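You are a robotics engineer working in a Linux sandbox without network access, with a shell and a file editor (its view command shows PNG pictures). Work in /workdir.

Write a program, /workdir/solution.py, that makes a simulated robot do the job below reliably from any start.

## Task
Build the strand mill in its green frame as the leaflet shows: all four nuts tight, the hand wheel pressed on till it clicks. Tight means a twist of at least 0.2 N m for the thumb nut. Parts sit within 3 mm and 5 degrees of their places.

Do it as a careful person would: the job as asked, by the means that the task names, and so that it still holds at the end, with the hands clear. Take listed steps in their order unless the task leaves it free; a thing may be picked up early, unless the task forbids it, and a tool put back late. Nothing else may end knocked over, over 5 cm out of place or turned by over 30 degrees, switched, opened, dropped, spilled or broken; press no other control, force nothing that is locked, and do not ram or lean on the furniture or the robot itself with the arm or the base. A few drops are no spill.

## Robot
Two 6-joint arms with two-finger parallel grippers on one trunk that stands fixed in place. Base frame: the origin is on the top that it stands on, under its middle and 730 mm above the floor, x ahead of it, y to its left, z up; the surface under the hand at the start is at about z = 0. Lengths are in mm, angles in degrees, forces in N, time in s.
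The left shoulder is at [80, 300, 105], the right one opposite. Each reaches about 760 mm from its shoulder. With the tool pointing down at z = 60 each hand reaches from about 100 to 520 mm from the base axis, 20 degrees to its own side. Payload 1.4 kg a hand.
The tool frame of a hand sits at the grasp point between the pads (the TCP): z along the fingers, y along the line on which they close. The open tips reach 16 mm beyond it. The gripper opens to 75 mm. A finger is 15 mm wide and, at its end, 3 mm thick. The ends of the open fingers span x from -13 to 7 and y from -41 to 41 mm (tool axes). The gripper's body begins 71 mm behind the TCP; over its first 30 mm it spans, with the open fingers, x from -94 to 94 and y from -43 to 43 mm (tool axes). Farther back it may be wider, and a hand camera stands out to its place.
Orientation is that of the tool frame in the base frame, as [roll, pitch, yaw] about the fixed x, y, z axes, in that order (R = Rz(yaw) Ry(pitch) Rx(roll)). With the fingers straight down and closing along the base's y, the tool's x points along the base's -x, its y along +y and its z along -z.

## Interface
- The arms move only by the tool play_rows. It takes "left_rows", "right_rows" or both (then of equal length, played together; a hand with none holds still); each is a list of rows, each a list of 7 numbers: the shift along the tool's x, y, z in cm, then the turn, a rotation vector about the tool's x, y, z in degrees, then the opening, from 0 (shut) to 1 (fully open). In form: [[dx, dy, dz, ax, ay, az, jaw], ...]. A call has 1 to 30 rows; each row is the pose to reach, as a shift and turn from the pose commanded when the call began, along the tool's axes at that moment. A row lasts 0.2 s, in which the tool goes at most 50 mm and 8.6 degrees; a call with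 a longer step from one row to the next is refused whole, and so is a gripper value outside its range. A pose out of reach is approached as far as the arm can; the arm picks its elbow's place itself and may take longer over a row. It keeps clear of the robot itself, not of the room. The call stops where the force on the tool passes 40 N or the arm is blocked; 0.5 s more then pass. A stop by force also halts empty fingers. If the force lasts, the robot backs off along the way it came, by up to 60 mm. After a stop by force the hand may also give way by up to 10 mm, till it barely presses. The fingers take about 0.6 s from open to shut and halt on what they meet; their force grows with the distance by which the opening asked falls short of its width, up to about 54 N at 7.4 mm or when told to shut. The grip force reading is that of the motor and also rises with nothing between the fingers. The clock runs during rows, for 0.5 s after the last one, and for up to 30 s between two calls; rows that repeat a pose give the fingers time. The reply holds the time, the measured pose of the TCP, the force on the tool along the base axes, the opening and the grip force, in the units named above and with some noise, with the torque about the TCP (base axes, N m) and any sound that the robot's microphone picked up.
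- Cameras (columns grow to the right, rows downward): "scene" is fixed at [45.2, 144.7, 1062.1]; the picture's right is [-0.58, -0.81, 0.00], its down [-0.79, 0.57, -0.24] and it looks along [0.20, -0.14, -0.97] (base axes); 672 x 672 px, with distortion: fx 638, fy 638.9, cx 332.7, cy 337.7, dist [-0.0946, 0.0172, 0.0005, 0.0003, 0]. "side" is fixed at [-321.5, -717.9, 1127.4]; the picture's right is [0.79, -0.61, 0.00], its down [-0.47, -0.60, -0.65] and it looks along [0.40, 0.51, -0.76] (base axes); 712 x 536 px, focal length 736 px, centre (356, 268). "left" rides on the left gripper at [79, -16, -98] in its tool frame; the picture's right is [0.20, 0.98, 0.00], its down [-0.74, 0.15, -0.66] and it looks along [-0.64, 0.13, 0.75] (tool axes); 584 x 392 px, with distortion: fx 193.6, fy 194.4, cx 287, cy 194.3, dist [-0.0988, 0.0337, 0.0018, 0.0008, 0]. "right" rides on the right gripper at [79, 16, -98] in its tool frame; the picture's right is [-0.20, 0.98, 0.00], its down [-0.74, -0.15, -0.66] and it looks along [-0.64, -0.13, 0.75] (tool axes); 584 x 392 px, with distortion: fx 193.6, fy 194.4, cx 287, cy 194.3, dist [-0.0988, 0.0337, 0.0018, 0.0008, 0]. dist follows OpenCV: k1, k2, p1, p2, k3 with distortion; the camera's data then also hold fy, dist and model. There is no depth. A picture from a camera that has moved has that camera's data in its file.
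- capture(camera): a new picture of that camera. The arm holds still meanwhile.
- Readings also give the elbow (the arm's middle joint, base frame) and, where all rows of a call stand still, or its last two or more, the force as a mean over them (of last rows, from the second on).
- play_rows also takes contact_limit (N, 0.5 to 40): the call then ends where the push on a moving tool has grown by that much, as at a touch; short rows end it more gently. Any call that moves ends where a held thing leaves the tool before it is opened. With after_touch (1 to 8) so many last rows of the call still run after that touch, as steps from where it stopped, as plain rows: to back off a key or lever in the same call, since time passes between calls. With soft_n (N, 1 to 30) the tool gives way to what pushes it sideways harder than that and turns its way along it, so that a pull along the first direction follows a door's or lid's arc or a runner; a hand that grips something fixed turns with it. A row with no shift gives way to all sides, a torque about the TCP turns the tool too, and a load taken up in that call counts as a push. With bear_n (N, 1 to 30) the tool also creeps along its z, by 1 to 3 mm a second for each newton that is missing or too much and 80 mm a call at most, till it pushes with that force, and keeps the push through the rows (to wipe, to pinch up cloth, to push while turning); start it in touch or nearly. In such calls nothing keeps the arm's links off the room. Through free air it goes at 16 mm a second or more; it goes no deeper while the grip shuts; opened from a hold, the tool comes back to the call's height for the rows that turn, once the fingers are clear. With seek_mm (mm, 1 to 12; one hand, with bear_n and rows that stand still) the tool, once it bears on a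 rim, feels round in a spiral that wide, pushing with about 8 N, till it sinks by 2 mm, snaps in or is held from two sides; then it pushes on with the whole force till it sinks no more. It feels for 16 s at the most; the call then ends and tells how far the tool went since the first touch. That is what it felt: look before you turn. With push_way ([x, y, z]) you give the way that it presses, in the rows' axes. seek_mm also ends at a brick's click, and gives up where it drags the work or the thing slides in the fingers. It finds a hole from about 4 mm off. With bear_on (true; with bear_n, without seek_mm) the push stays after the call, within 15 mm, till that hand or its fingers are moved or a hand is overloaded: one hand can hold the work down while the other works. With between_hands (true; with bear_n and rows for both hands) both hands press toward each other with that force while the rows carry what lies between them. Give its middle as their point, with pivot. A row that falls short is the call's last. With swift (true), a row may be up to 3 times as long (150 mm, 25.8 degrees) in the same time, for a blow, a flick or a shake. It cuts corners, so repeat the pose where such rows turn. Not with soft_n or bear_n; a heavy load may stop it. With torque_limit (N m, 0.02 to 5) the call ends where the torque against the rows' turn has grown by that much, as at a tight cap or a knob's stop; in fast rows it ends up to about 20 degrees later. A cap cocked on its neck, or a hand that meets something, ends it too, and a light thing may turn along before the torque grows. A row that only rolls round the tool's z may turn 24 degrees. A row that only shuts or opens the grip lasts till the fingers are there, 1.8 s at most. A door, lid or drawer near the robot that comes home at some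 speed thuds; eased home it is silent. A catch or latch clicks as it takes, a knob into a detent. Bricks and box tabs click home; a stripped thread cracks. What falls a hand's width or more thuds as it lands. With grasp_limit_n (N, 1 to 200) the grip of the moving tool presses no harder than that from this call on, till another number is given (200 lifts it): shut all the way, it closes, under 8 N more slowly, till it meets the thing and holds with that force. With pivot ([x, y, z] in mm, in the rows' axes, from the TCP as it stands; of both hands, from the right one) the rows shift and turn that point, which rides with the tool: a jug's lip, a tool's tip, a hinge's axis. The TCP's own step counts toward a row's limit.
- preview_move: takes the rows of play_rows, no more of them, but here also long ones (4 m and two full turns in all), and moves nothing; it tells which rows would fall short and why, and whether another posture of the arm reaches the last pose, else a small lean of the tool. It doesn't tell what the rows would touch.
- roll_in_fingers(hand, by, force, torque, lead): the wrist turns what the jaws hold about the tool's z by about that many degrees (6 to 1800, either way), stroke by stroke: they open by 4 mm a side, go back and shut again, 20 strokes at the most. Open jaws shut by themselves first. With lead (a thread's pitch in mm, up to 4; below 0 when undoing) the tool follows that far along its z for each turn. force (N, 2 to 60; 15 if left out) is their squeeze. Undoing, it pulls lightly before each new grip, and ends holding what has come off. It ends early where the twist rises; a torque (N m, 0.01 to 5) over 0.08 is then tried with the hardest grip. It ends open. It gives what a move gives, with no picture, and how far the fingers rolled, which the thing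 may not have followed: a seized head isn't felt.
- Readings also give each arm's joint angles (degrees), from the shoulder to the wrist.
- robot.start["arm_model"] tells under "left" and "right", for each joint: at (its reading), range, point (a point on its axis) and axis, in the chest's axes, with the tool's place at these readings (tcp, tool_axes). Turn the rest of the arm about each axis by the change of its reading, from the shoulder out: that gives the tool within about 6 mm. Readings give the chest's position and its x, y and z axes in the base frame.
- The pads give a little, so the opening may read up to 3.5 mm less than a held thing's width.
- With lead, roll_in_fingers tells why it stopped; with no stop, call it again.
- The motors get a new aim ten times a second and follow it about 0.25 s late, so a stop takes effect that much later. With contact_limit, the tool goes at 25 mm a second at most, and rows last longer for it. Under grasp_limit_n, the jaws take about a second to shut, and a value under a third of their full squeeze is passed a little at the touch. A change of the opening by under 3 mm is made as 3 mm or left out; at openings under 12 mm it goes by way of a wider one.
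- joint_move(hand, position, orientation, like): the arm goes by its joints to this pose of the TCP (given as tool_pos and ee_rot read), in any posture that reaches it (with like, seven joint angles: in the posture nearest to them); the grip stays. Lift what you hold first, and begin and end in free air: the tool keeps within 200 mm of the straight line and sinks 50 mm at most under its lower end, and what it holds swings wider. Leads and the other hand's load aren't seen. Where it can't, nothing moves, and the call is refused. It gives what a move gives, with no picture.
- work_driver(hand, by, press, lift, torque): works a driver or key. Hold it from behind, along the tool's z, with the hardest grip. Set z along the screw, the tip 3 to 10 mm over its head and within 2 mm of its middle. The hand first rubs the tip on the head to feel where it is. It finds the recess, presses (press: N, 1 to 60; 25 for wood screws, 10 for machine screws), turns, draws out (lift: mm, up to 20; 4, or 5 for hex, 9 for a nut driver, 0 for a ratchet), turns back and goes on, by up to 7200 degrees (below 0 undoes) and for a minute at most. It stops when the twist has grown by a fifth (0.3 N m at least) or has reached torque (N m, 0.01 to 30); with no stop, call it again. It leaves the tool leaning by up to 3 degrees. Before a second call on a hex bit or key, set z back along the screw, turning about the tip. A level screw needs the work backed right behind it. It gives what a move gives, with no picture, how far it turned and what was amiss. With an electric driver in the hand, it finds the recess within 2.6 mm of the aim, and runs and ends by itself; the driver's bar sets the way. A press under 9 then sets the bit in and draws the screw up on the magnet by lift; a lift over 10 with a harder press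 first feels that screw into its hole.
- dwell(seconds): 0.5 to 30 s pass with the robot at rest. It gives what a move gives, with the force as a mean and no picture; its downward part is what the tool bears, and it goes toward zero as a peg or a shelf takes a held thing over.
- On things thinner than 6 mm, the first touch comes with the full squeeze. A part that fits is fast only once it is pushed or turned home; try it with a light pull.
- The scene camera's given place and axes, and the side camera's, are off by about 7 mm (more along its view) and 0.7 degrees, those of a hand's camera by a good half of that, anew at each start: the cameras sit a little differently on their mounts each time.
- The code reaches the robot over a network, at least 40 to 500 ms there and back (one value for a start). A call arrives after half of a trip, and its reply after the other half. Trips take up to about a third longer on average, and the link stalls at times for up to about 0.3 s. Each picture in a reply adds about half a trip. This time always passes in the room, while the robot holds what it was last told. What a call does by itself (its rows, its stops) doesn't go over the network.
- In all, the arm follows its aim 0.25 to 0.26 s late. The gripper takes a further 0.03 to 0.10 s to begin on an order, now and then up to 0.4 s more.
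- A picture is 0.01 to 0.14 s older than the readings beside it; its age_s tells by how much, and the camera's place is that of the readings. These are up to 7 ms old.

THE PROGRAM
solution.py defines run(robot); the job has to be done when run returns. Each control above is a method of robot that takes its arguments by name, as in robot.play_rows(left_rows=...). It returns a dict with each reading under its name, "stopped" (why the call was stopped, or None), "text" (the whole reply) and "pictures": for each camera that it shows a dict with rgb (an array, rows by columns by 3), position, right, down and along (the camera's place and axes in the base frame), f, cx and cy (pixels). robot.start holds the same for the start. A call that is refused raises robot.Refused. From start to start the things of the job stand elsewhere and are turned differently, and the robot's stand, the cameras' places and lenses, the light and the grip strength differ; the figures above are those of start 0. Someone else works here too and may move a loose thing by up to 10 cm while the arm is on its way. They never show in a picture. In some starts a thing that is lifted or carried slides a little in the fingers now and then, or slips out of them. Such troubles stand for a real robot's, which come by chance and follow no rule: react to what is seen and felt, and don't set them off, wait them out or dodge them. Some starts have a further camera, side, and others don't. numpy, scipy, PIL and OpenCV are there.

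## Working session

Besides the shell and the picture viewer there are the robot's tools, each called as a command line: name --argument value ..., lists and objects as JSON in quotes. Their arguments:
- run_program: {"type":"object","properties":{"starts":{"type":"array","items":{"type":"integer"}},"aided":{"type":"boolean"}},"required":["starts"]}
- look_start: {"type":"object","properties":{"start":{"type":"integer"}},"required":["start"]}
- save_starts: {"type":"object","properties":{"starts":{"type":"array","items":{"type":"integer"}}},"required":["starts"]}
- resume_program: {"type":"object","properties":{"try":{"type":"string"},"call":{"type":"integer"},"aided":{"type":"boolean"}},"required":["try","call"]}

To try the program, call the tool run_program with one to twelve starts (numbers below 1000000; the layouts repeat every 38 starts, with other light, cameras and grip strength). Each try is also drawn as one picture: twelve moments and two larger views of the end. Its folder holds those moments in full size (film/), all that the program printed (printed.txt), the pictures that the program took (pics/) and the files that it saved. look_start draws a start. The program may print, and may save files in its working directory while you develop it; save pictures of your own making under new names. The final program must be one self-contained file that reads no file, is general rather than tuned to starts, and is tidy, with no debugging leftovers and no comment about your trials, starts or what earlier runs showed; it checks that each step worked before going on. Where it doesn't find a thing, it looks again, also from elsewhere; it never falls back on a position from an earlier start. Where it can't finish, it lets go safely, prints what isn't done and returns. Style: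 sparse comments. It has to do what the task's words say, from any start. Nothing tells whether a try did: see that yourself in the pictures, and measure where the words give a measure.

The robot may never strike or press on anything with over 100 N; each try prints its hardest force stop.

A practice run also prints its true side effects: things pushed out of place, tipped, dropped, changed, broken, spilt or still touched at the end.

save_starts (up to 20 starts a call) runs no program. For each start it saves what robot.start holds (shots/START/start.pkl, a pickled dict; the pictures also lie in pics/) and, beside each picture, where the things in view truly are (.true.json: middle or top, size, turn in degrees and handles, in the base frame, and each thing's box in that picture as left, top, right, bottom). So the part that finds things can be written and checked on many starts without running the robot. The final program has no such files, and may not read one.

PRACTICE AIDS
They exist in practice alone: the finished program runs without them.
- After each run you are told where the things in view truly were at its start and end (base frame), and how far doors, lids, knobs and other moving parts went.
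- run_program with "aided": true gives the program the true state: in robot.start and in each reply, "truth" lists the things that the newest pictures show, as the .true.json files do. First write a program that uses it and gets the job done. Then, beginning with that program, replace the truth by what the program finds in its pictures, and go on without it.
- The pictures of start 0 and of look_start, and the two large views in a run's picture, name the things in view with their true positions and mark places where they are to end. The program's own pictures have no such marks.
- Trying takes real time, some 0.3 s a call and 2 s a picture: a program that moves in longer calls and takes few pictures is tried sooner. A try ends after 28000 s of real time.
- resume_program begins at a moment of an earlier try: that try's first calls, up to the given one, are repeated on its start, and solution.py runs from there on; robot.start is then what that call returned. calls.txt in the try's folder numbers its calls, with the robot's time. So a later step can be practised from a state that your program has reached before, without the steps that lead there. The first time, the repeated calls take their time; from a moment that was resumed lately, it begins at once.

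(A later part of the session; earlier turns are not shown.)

View /workdir/m1.png

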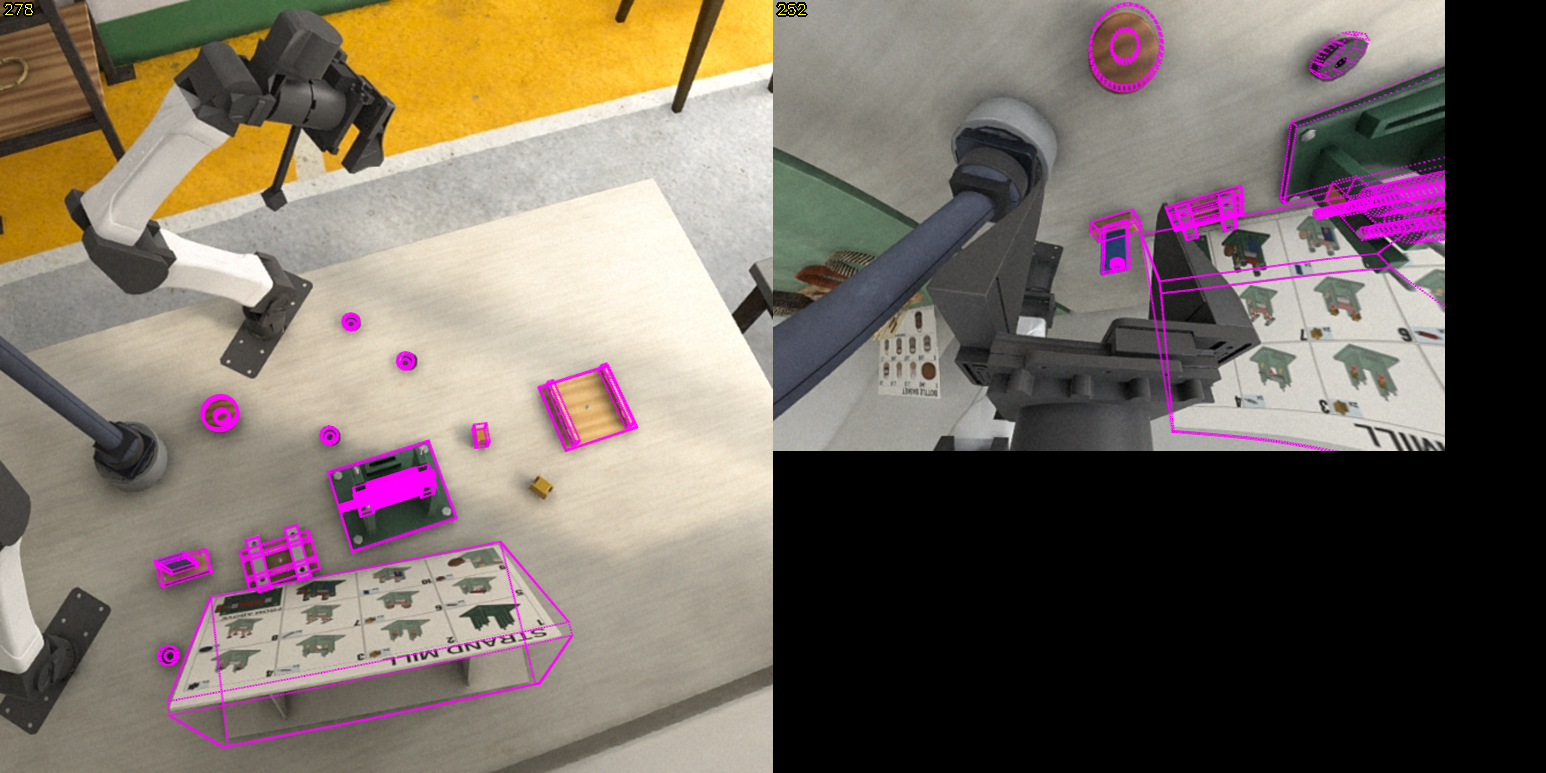

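```bash
cd /workdir/dev; wc -l *.py; cat geo.py see.py parts.py
```

```text
   212 arm.py
    87 ba2.py
   344 bench.py
    17 build.py
    96 chain.py
    28 d1.py
    23 d2.py
    20 d3.py
    13 d4.py
    10 d5.py
    48 dbg.py
     4 ed.py
    34 f1.py
    30 f2.py
   187 find.py
   127 geo.py
   151 harness.py
   459 job.py
    21 k1.py
     2 lib.py
    13 mont.py
    42 p1.py
    19 p2.py
    23 p3.py
   111 parts.py
   185 plan.py
    14 q1.py
     9 q2.py
     9 q3.py
     6 q4.py
    77 room.py
   283 see.py
     9 show.py
    17 t1.py
     8 tr.py
    14 v1.py
    27 w1.py
    11 x1.py
    13 x2.py
     5 x3.py
    44 x4.py
  2852 total
import contextlib
import itertools
from functools import cached_property

import cv2
import numpy as np
from scipy.sparse.csgraph import dijkstra
from scipy.spatial import ConvexHull
from scipy.spatial.transform import Rotation

# ---------------------------------------------------------------- poses (mm, degrees)

EX, EY, EZ = np.eye(3)
DOWN = np.diag([-1.0, 1.0, -1.0])
inv = np.linalg.inv
norm = np.linalg.norm


def rot(v):
    return Rotation.from_rotvec(v, degrees=True).as_matrix()


def rotvec(R):
    return Rotation.from_matrix(R[..., :3, :3]).as_rotvec(degrees=True)


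def pose(p=(0, 0, 0), R=None):
    T = np.eye(4)
    T[:3, 3] = p
    if R is not None:
        T[:3, :3] = R
    return T


def flat(x, y, z=0.0, yaw=0.0):
    return pose((x, y, z), rot(EZ * yaw))


def twist(x):
    T = np.tile(np.eye(4), x.shape[:-1] + (1, 1))
    T[..., :3, :3], T[..., :3, 3] = rot(x[..., 3:]), x[..., :3]
    return T


def untwist(T):
    return np.concatenate([T[..., :3, 3], rotvec(T)], -1)


def carry(T, p):
    return np.asarray(p) @ T[..., :3, :3].swapaxes(-1, -2) + (T[:3, 3] if T.ndim == 2 else T[..., None, :3, 3])


def shifted(T, d):
    return pose(d) @ T


def heading(T):
    return np.degrees(np.arctan2(T[1, 0], T[0, 0]))


def unit(v):
    return v / np.maximum(norm(v, axis=-1, keepdims=True), 1e-9)


def ramp(x, a, b):
    return np.clip((x - a) / (b - a), 0, 1)


# ---------------------------------------------------------------- shapes

class Solid:
    """A convex solid, less any convex cuts."""

    def __init__(self, points, paint, bevel=0.0, cuts=()):
        self.points = np.asarray(points, float)
        self.paint, self.bevel, self.cuts = paint, bevel, cuts
        hull = ConvexHull(self.points)
        planes = np.unique(hull.equations.round(6), axis=0)
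        self.normals, self.offsets = planes[:, :3], -planes[:, 3]
        self.middle = (self.points.min(0) + self.points.max(0)) / 2
        self.radius = norm(self.points - self.middle, axis=1).max()
        edges = []
        for i, around in enumerate(hull.neighbors):
            for k, j in enumerate(around):
                n, m = hull.equations[i, :3], hull.equations[j, :3]
                if j > i and n @ m < 0.99999:
                    edges.append([*self.points[np.delete(hull.simplices[i], k)], n, m])
        self.edges = np.array(edges)

    def span(self, eye, rays):
        slope = rays @ self.normals.T
        slope[np.abs(slope) < 1e-9] = 1e-9
        t = (self.offsets - self.normals @ eye) / slope
        near, far = np.where(slope < 0, t, -1e9), np.where(slope > 0, t, 1e9)
        return near.max(1), far.min(1), self.normals[near.argmax(1)], self.normals[far.argmin(1)]

    def hit(self, eye, rays):
        near, far, normal, _ = self.span(eye, rays)
        spans = [cut.span(eye, rays) for cut in self.cuts]
        for enter, leave, _, wall in spans * min(2, len(spans)):
            inside = (enter <= near + 1e-4) & (leave > near)
            near, normal = np.where(inside, leave, near), np.where(inside[:, None], -wall, normal)
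        return np.where((near < far - 1e-3) & (near > 0), near, np.inf), normal


def prism(outline, lo, hi, paint=None, axis=2, **more):
    points = np.array([[a, b, c] for a, b in outline for c in (lo, hi)])
    return Solid(points[:, ([2, 0, 1], [0, 2, 1], [0, 1, 2])[axis]], paint, **more)


def box(xs, ys, zs, paint=None, **more):
    return prism([(x, y) for x in xs for y in ys], *zs, paint, **more)


def ring(a, b, r, sides=24, phase=0.0):
    angles = np.radians(phase + np.arange(sides) * 360 / sides)
    return np.c_[a + r * np.cos(angles), b + r * np.sin(angles)]


def pm(x):
    return -x, x


def wire(solids, spacing):
    """Points along the edges of solids."""
    points = np.vstack([np.linspace(a, b, int(norm(b - a) / spacing) + 2) for s in solids for a, b, _, _ in s.edges])
    return points[np.unique(np.round(points / spacing * 2), axis=0, return_index=True)[1]]

# ---------------------------------------------------------------- pictures

PAINTS = ("green", "brass", "black", "steel", "red", "blue", "brown", "wood", "finger")


def likeness(rgb):
    """How much each colour (scaled so that the table is 1) looks like each paint."""
    logs = np.log(rgb + 0.04)
    u, v = logs[..., 0] - logs[..., 1], logs[..., 2] - logs[..., 1]
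    light, strength, hue = rgb.mean(-1), np.hypot(u, v), np.degrees(np.arctan2(-v, u))

    def tint(middle, width, faint, full):
        return ramp(strength, faint, full) * ramp(np.abs((hue - middle + 180) % 360 - 180), width + 5, width - 5)

    grey = ramp(np.hypot(u, v - 0.03), 0.3, 0.15)
    dark = grey * ramp(light, 0.62, 0.42)
    brass = np.maximum(tint(80, 20, 0.25, 0.5), tint(90, 16, 0.13, 0.2) * ramp(light, 1.02, 1.12))
    return np.stack([tint(160, 38, 0.11, 0.22), brass, dark, grey * ramp(light, 0.15, 0.3),
                     tint(8, 18, 0.3, 0.55), tint(-120, 28, 0.18, 0.35), tint(40, 14, 0.15, 0.28),
                     tint(59, 16, 0.13, 0.24), dark], -1)


def edge_field(image):
    """The direction of the edge at each pixel as a doubled angle, with a strength of up to 1."""
    down, across = np.gradient(np.log(cv2.GaussianBlur(image, (0, 0), 0.9) + 0.1), axis=(0, 1))
    field = (across + 1j * down) ** 2
    field /= np.abs(field) + 0.02 ** 2
    return np.dstack([field.real, field.imag]).astype(np.float32)


class Shot:
    """A picture with its lens; self.T is the camera's pose as far as it is known."""

    def __init__(self, picture):
        axes = np.column_stack([picture[k] for k in ("right", "down", "along")])
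        u, _, vt = np.linalg.svd(axes)
        self.T = pose(picture["position"], u @ vt)
        self.focal = np.array([picture["f"], picture.get("fy", picture["f"])])
        self.centre = np.array([picture["cx"], picture["cy"]]) - 0.5
        self.dist = np.array(picture.get("dist", np.zeros(5)), float)
        rgb = np.asarray(picture["rgb"], np.float32)
        self.size = np.array(rgb.shape[1::-1])
        some = rgb[::4, ::4].reshape(-1, 3) + 1
        pale = some[some.min(1) > 0.7 * some.max(1)]
        pale = pale[pale[:, 1] >= 0.55 * np.percentile(pale[:, 1], 90)]
        self.rgb = rgb / np.median(pale, axis=0)
        self.hidden = np.zeros(rgb.shape[:2], bool)

    @cached_property
    def masks(self):
        return dict(zip(PAINTS, likeness(cv2.GaussianBlur(self.rgb, (0, 0), 0.6)).astype(np.float32).transpose(2, 0, 1)))

    @cached_property
    def edges(self):
        return edge_field(self.rgb.mean(2))

    def pixels(self, p):
        """Pixels of points given in the camera's axes."""
        xy = p[..., :2] / np.maximum(p[..., 2:], 1e-3)
        xy = xy * np.minimum(1, 2.2 / np.maximum(norm(xy, axis=-1, keepdims=True), 1e-9))
        x, y = xy[..., 0], xy[..., 1]
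        k1, k2, p1, p2, k3 = self.dist
        r = x * x + y * y
        bent = np.stack([x * k + 2 * p1 * x * y + p2 * (r + 2 * x * x),
                         y * k + p1 * (r + 2 * y * y) + 2 * p2 * x * y], -1)
        return bent * self.focal + self.centre

    def project(self, p):
        return self.pixels(carry(inv(self.T), p))

    def rays(self, uv):
        """Unit rays, in the camera's axes, through pixels."""
        uv = np.asarray(uv, float)
        ray = np.concatenate([(uv - self.centre) / self.focal, np.ones_like(uv[..., :1])], -1)
        for _ in range(12):
            ray[..., :2] += 0.8 * (uv - self.pixels(ray)) / self.focal
        return unit(ray)

    def on_plane(self, uv, z):
        ray = self.rays(uv) @ self.T[:3, :3].T
        return self.T[:3, 3] + ray * (z - self.T[2, 3]) / np.minimum(ray[..., 2:], -1e-3)

    def shows(self, uv, margin=3):
        return ((uv >= margin) & (uv <= self.size - 1 - margin)).all(-1)

    def colours(self, uv, image=None):
        uv = np.asarray(uv, np.float32)
        image = self.rgb if image is None else image
        if not uv.size:
            return np.zeros(uv.shape[:-1] + image.shape[2:])
        grid = uv.reshape(len(uv), -1, 2)
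        out = cv2.remap(image, grid[..., 0], grid[..., 1], cv2.INTER_CUBIC, borderMode=cv2.BORDER_REPLICATE)
        return np.maximum(out, 0).reshape(uv.shape[:-1] + image.shape[2:])


def cast(scene, rays):
    """Depth, normal, paint and item that unit rays meet in a scene of (solids, pose in the camera)."""
    depth, normal = np.full(len(rays), np.inf), np.zeros((len(rays), 3))
    paint, item = np.full(len(rays), -1), np.full(len(rays), -1)
    for i, (solids, T) in enumerate(scene):
        eye, local = inv(T)[:3, 3], rays @ T[:3, :3]
        for solid in solids:
            to = solid.middle - eye
            near = np.flatnonzero(to @ to - (local @ to) ** 2 < solid.radius ** 2)
            if len(near):
                t, n = solid.hit(eye, local[near])
                closer = t < depth[near]
                k = near[closer]
                depth[k], normal[k] = t[closer], n[closer] @ T[:3, :3].T
                paint[k], item[k] = PAINTS.index(solid.paint), i
    return depth, normal, paint, item


class Outline:
    """Points along the edges of one item of a scene that a shot should show."""

    def __init__(self, shot, scene, index, spacing=2.5):
        solids, T = scene[index]
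        eye = inv(T)[:3, 3]
        parts = [(s, s.bevel, 1) for s in solids] + [(c, 0.0, -1) for s in solids for c in s.cuts]
        a, b, n, m = np.concatenate([s.edges for s, _, _ in parts]).transpose(1, 0, 2)
        bevel, sign, source = np.concatenate([[(r, g, i)] * len(s.edges) for i, (s, r, g) in enumerate(parts)]).T
        facing_n, facing_m = ((eye - a) * n).sum(1) > 0, ((eye - a) * m).sum(1) > 0
        rim, sharp = facing_n != facing_m, (n * m).sum(1) < 0.8
        wanted = np.where(sign > 0, rim | sharp & facing_n, sharp)
        length = norm(b - a, axis=1) * shot.focal[0] / np.maximum(norm((a + b) / 2 - eye, axis=1), 30)
        count = np.ceil(length / spacing).astype(int) * wanted
        e = np.repeat(np.arange(len(a)), count)
        share = (np.arange(len(e)) - (np.cumsum(count) - count)[e] + 0.5) / count[e]
        p, along = a[e] + (b - a)[e] * share[:, None], unit(b - a)[e]
        seen = shot.shows(shot.pixels(carry(T, p))) & (carry(T, p)[:, 2] > 12)
        e, p, along = e[seen], p[seen], along[seen]
        across = unit(np.cross(along, p - eye))
        across *= np.where((across * (n + m)[e]).sum(1) < 0, -1, 1)[:, None]
        far = norm(p - eye, axis=1)
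        pixel = (far / shot.focal[0])[:, None]
        rays = np.concatenate([unit(carry(T, p + across * d)) for d in (-0.003, 0.003, -2 * pixel, 2 * pixel)])
        depth, normal, paint, item = (x.reshape(4, len(p), *x.shape[1:]) for x in cast(scene, rays))
        depth = np.minimum(depth, 1e4)
        real = (np.abs(depth[:2].min(0) - far) < 0.5) & (
            (np.abs(depth[0] - depth[1]) > 1) | ((normal[0] * normal[1]).sum(1) < 0.8) | (paint[0] != paint[1]))
        real &= (paint[0] == paint[2]) & (paint[1] == paint[3])
        inset = bevel[e] * rim[e] * sharp[e] * (np.abs((across * n[e]).sum(1)) + np.abs((across * m[e]).sum(1)) - 1)
        self.points = (p - across * np.maximum(inset, 0)[:, None])[real]
        self.along, self.across, self.paints = along[real], across[real], paint[:2, real].T
        self.weight = np.minimum(1, length[e] / count[e] / spacing * 1.3)[real]
        self.edge, self.share, self.source = e[real], share[seen][real], source[e][real].astype(int)
        self.rim = (np.abs(depth[0] - depth[1]) > 1)[real]

    def match(self, shot, T, reach):
        """Looks across each point, so many pixels either way, for the edge in the picture."""
        uv = shot.pixels(carry(T, self.points))
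        tangent = unit(shot.pixels(carry(T, self.points + 0.05 * self.along)) - uv)
        normal = tangent[:, ::-1] * (1, -1)
        normal *= np.sign(((shot.pixels(carry(T, self.points + 0.05 * self.across)) - uv) * normal).sum(1))[:, None]
        steps = np.arange(-2 * reach - 4, 2 * reach + 5) / 2
        line = uv[:, None] + steps[:, None] * normal[:, None]
        strip = sum(shot.colours(line + k * tangent[:, None]) for k in (-0.8, 0, 0.8)) / 3
        light = strip ** 2.2
        slope = norm(light[:, 4:-2] - light[:, 2:-4], axis=2)
        like = likeness(strip)
        rows = np.arange(len(uv))
        sides = []
        for side, part in enumerate((np.s_[:-8], np.s_[8:])):
            own, other = self.paints[:, side], self.paints[:, 1 - side]
            sides.append(np.where((own >= 0)[:, None], like[rows, part, own], 1 - 0.7 * like[rows, part, other]))
        left, mid, right = slope[:, :-2], slope[:, 1:-1], slope[:, 2:]
        contrast = norm(strip[:, 5:-3] - strip[:, 3:-5], axis=2) / (0.25 + strip[:, 4:-4].mean(2))
        score = ((mid >= left) & (mid > right)) * np.sqrt(contrast) * sides[0] * sides[1]
        score *= np.exp(-(steps[4:-4] / reach) ** 2) * shot.shows(line[:, 4:-4])
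        k = score.argmax(1)
        left, mid, right = left[rows, k], mid[rows, k], right[rows, k]
        offset = steps[4:-4][k] + np.clip(0.25 * (left - right) / np.minimum(left - 2 * mid + right, -1e-6), -0.25, 0.25)
        self.found, self.normal = uv + offset[:, None] * normal, normal
        fitting = (sides[0] * sides[1])[rows, k]
        bare = (self.paints.min(1) < 0) & (self.paints.max(1) == PAINTS.index("steel"))
        fitting = np.where(bare, np.minimum(1, 2.5 * fitting), fitting)
        self.trust = ramp(contrast[rows, k], 0.04, np.where(bare, 0.17, 0.25)) * fitting * (score[rows, k] > 0)
        self.trust *= self.weight * np.where(self.paints[:, 0] == self.paints[:, 1], 0.3, 1)

    def miss(self, shot, T):
        return ((shot.pixels(carry(T, self.points)) - self.found) * self.normal).sum(1)

    def slopes(self, shot, T):
        """How the misses change with a twist of the item."""
        p = carry(T, self.points)
        uv = shot.pixels(p)
        grad = np.stack([((shot.pixels(p + 0.01 * d) - uv) * self.normal).sum(1) / 0.01 for d in T[:3, :3].T], 1)
        return np.c_[grad, np.radians(np.cross(self.points, grad))]


def adjoint(T):
    """Maps a twist in T's axes to the axes that T is given in."""
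    R = T[:3, :3]
    return np.block([[R, np.radians(np.cross(T[:3, 3], R.T).T)], [np.zeros((3, 3)), R]])


def spread(mm, degrees):
    return np.diag(np.r_[np.ones(3) * mm, np.ones(3) * degrees])


class Fit:
    """Lays one item of a scene onto the edges of a shot; doubt's columns are the twists that it may take."""

    def __init__(self, shot, scene, index, doubt, reaches=(4, 2, 2), mean=None):
        scene = list(scene)
        solids, T = scene[index]
        mean = T if mean is None else mean
        z = np.linalg.lstsq(doubt, untwist(inv(mean) @ T), rcond=None)[0]
        self.info, self.score, self.count, self.agree = np.zeros((6, 6)), 0.0, 0.0, 0.0
        for reach in reaches:
            scene[index] = solids, T
            self.outline = edge = Outline(shot, scene, index, max(2.5, reach / 2) if len(solids) > 8 else 1.5)
            if len(edge.points) < 8:
                break
            edge.match(shot, T, reach)
            for scale in np.array([1, 0.6, 0.35, 0.25]) * reach:
                miss, J = edge.miss(shot, T), edge.slopes(shot, T)
                weight = edge.trust / (1 + (miss / scale) ** 2) ** 2 / (0.3 * reach) ** 2
                self.info = J.T @ (J * weight[:, None])
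                z -= np.linalg.solve(doubt.T @ self.info @ doubt + np.eye(len(z)), doubt.T @ J.T @ (weight * miss) + z)
                T = mean @ twist(doubt @ z)
            self.count = (edge.trust * np.exp(-(edge.miss(shot, T) / 0.7) ** 2)).sum()
            self.agree = self.count / (edge.trust.sum() + 3)
            self.score = self.count / (edge.weight * np.where(edge.paints[:, 0] == edge.paints[:, 1], 0.1, 1)).sum()
        self.T, self.surprise = T, norm(z)


def outline_of(shot, solid, T):
    """A solid's silhouette as a polygon in eighths of a pixel."""
    p = carry(T, solid.points)
    if p[:, 2].max() < 10:
        return None
    if solid.radius > 0.12 * p[:, 2].min():
        p = carry(T, np.linspace(solid.edges[:, 0], solid.edges[:, 1], 5).reshape(-1, 3))
    return cv2.convexHull((shot.pixels(p[p[:, 2] > 5]) * 8).astype(np.int32))


def silhouette(shot, scene, grow=0):
    mask = np.zeros(shot.hidden.shape, np.uint8)
    for solids, T in scene:
        for polygon in (outline_of(shot, solid, T) for solid in solids):
            if polygon is not None:
                cv2.fillConvexPoly(mask, polygon, 1, shift=3)
    return cv2.dilate(mask, np.ones((2 * grow + 1,) * 2, np.uint8)) > 0


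def cover(shot, solids, T, reach):
    """Turns a pose about the lens till the solids cover their paints (bare steel: their edges) best.
    Gives the gain, the share met and the pose."""
    drawn = [(s, outline_of(shot, s, T)) for s in sorted(solids, key=lambda s: carry(T, s.middle)[2] - s.middle[2], reverse=True)]
    if T[2, 3] < 25 or any(polygon is None for _, polygon in drawn):
        return 0.0, 0.0, T
    corners = np.vstack([polygon for _, polygon in drawn])[:, 0] // 8
    lo, hi = np.maximum(corners.min(0) - 5, 0), np.minimum(corners.max(0) + 6, shot.size)
    if (hi - lo).min() < 8:
        return 0.0, 0.0, T
    labels = np.zeros((hi - lo)[::-1], np.uint8)
    for solid, polygon in drawn:
        cv2.fillConvexPoly(labels, (polygon - lo * 8).astype(np.int32), PAINTS.index(solid.paint) + 1, shift=3)
    around = cv2.dilate(labels, np.ones((9, 9), np.uint8)) > cv2.dilate(labels, np.ones((3, 3), np.uint8)) * 16
    start, stop = np.maximum(lo - reach, 0), np.minimum(hi + reach, shot.size)
    window = np.s_[start[1]:stop[1], start[0]:stop[0]]
    gain, area, seen = 0.0, 1, ~shot.hidden[window]
    paints = {s.paint for s in solids} - {"steel"}
    for paint in paints:
        inside = labels == PAINTS.index(paint) + 1
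        mask = shot.masks[paint][window]
        gain += cv2.matchTemplate((2 * mask - 1) * seen, inside.astype(np.float32), cv2.TM_CCORR)
        gain -= cv2.matchTemplate(mask * seen, around.astype(np.float32), cv2.TM_CCORR) / 2
        area += inside.sum()
    if not paints:
        for cut in solids[0].cuts:
            cv2.fillConvexPoly(labels, (outline_of(shot, cut, T) - lo * 8).astype(np.int32), 0, shift=3)
        edges = edge_field(1 + 0.2 * (labels > 0))
        grey = cv2.matchTemplate(shot.masks["steel"][window], np.float32(labels > 0), cv2.TM_CCORR) / ((labels > 0).sum() + 1)
        gain = cv2.matchTemplate(shot.edges[window] * seen[..., None], edges, cv2.TM_CCORR) * ramp(grey, 0.2, 0.7)
        area += (edges ** 2).sum()
    _, best, _, at = cv2.minMaxLoc(gain)
    old, new = shot.rays([(lo + hi) / 2, (lo + hi) / 2 + start + at - lo])
    return best, best / area, pose(R=rot(np.degrees(np.cross(old, new)))) @ T

# ---------------------------------------------------------------- the kit, in the mill's axes:
# x from the guide's pocket toward the towers, y along the rollers (the wheel is at -y), z up

TOWER_Y, STUD_X, SLOT_Z, POST_Z, STUD_Z, POCKET_X = 45.0, 26.0, 45.3, 128.3, 147.2, -58.0
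SHAFT_END = -78.5
TIP, PAD = 16.0, 6.0


def frame_shape():
    solids = [box((-74.8, 49.8), pm(79.8), (0.6, 11.2), "green", bevel=1.5),
              box((-68, -48), pm(27), (11.2, 31.9), "green", bevel=1.5, cuts=[box((-61.6, -54.4), pm(20.6), (16, 31.9))])]
    for s in (-1, 1):
        ys = s * 39, s * 51
        solids.append(box(pm(37), ys, (11.2, SLOT_Z), "green", bevel=1.5))
        for t in (-1, 1):
            solids += [box((t * 10.3, t * 37), ys, (SLOT_Z, POST_Z), "green", bevel=1.5),
                       prism(ring(t * STUD_X, s * TOWER_Y, 2.9, 16), POST_Z, STUD_Z, "steel"),
                       prism(ring(t * 50.5 - 12.5, s * 68, 6.7, 6), 11.2, 15.9, "steel")]
    return solids


def block_shape(height, paint, grooves):
    cuts = [box((s * 9.9, s * 14.4), pm(6.42), pm(height / 2)) for s in (-1, 1)]
    cuts += [prism([(x, s * (height / 2 + z)) for x, z in ring(0, 0, 5.5, 20) if z < 1e-6], *pm(9.35), axis=1)
             for s in grooves]
    return [box(pm(14.4), pm(9.35), pm(height / 2), paint, bevel=0.4, cuts=cuts)]


def roller_shape(paint, end):
    return [prism(ring(0, 0, 15, 32), -34, 34, paint, axis=1, bevel=0.5),
            prism(ring(0, 0, 5), end, 56.5, "steel", axis=1, bevel=0.8)]


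def bore(x, y, r, lo, hi, axis=2):
    return prism(ring(x, y, r, 16), lo, hi, axis=axis)


FRAME = frame_shape()
CRADLE = [box(pm(55), pm(60), (0, 6), "wood")] + [
    box(pm(52), (s * 42, s * 50), (6, 26), "wood", cuts=[box((x - 6, x + 6), (s * 42, s * 50), (20, 26)) for x in pm(32)])
    for s in (-1, 1)]
RACK = [box(pm(29), pm(52), (0, 4.6), "wood")] + [box((s * 12, s * 18), pm(50), (4.6, 14), "wood") for s in (-1, 1)]
STAND = [box(pm(16), pm(36), (0, 19.8), "wood", bevel=1)]


def turns(axis, count):
    return np.array([pose(R=rot(axis * 360 * k / count)) for k in range(count)])


def product(a, b):
    return (a[:, None] @ b).reshape(-1, 4, 4)


class Kind:
    """A sort of part: its shape, the turns that leave it the same, how it can lie and how it can be pinched."""

    def __init__(self, name, solids, same, rests, pinches, mass=0.0):
        self.name, self.solids, self.same, self.mass = name, solids, same, mass
        self.paint = solids[0].paint
        self.corners = np.vstack([s.points for s in solids])
        self.size = norm(self.corners, axis=1).max()
        self.rests = [pose(EZ * -(self.corners @ rot(v).T)[:, 2].min(), rot(v)) for v in rests]
        grasps, widths, costs = [], [], []
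        for axis, width, spot, cost in pinches:
            along = EY if axis[2] else EZ
            start = np.column_stack([np.cross(axis, along), axis, along])
            for angle in np.arange(0, 360, 7.5):
                R = rot(axis * angle) @ start
                grasps.append(pose(np.array(spot) - (TIP - PAD) * R[:, 2], R))
                widths.append(width)
                costs.append(cost)
        self.grasps, self.widths, self.costs = np.array(grasps), np.array(widths), np.array(costs)

    def yaws(self, rest, step):
        """The headings that make a difference to a part that lies so."""
        up = rest[2, :3]
        return range(0, 360 // (self.same[:, :3, :3] @ up @ up > 0.999).sum(), step)

    def apart(self, A, B):
        """Distance and angle between two poses of the part."""
        return norm(A[:3, 3] - B[:3, 3]), norm(rotvec(inv(A) @ B @ self.same), axis=1).min()


def block_pinches(height, ends):
    return [(EY, 18.8, (0, 0, s * (height / 2 - depth)), 0.0) for s in ends for depth in (4, 7)] + [
        (EY, 18.8, (0, 0, 0), 0.5), (EX, 29, (0, 0, 0), 6.0), (EZ, height, (0, 0, 0), 6.0)]


HALF_X, HALF_Y, HALF_Z = (turns(axis, 2) for axis in np.eye(3))
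UPRIGHT, OVER, ON_X, ON_Y = (0, 0, 0), (0, 180, 0), (0, 90, 0), (90, 0, 0)
BRASS = Kind("brass block", block_shape(26, "brass", (1,)), HALF_Z, (UPRIGHT, OVER, ON_X, ON_Y),
             block_pinches(26, (1, -1)), 0.09)
SPACER = Kind("spacer block", block_shape(31, "black", (1, -1)), product(HALF_Z, HALF_Y), (UPRIGHT, ON_X, ON_Y),
              block_pinches(31, (1,)))
STEEL = Kind("steel roller", roller_shape("steel", SHAFT_END), turns(EY, 36), (UPRIGHT,),
             [(s * EX, 30, (0, y, 0), abs(y) / 10) for s in (1, -1) for y in (0, -10, 10)], 0.4)
RED = Kind("red roller", roller_shape("red", -56.5), product(turns(EY, 36), HALF_Z), (UPRIGHT,),
           [(EX, 30, (0, y, 0), abs(y) / 10) for y in (0, -10, 10)], 0.12)
BAR = Kind("clamp bar", [box(pm(38), pm(9), pm(4), "steel", bevel=0.5, cuts=[bore(x, 0, 3.9, -4, 4) for x in pm(STUD_X)])],
           product(HALF_Z, HALF_Y), (UPRIGHT, ON_Y),
           [(EY, 18, (0, 0, 3), 0.0), (EY, 18, (7, 0, 3), 4.0), (EY, 18, (0, 0, 5.5), 4.0), (EZ, 8, (0, 4, 0), 6.0)], 0.08)
NUT = Kind("thumb nut", [prism(ring(0, 0, 13, 12, 15), -3, 8, "black", cuts=[bore(0, 0, 3.3, -3, 8)]),
                         prism(ring(0, 0, 7, 16), -8, -3, "black", cuts=[bore(0, 0, 3.3, -8, -3)])],
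           turns(EZ, 12), (UPRIGHT, (42, 0, 0), ON_Y, OVER), [(EY, 25.1, (0, 0, 2), 0.0)])
WHEEL = Kind("hand wheel", [prism(ring(0, 0, 27, 40), -7.5, 7.5, "brown", bevel=1.7),
                            prism(ring(0, 0, 11), -24.5, -7.5, "brown", bevel=1.9, cuts=[bore(0, 0, 5, -24.5, -7.5)])],
             turns(EZ, 36), (UPRIGHT, (46, 0, 0), ON_Y, OVER), [(EY, 54, (0, 0, 0), 0.0)])
GUIDE = Kind("strand guide", [box(pm(3), pm(20), pm(41), "blue", bevel=0.5,
                                  cuts=[bore(y, 30, 2.25, -3, 3, axis=0) for y in (-12, 0, 12)])],
             HALF_Z, (ON_X,), [(EY, 40, (x, 0, z), x) for x in (0, 4.5, 6.5) for z in (32, 20)] + [(EX, 6, (0, 0, 30), 1.0)])
```

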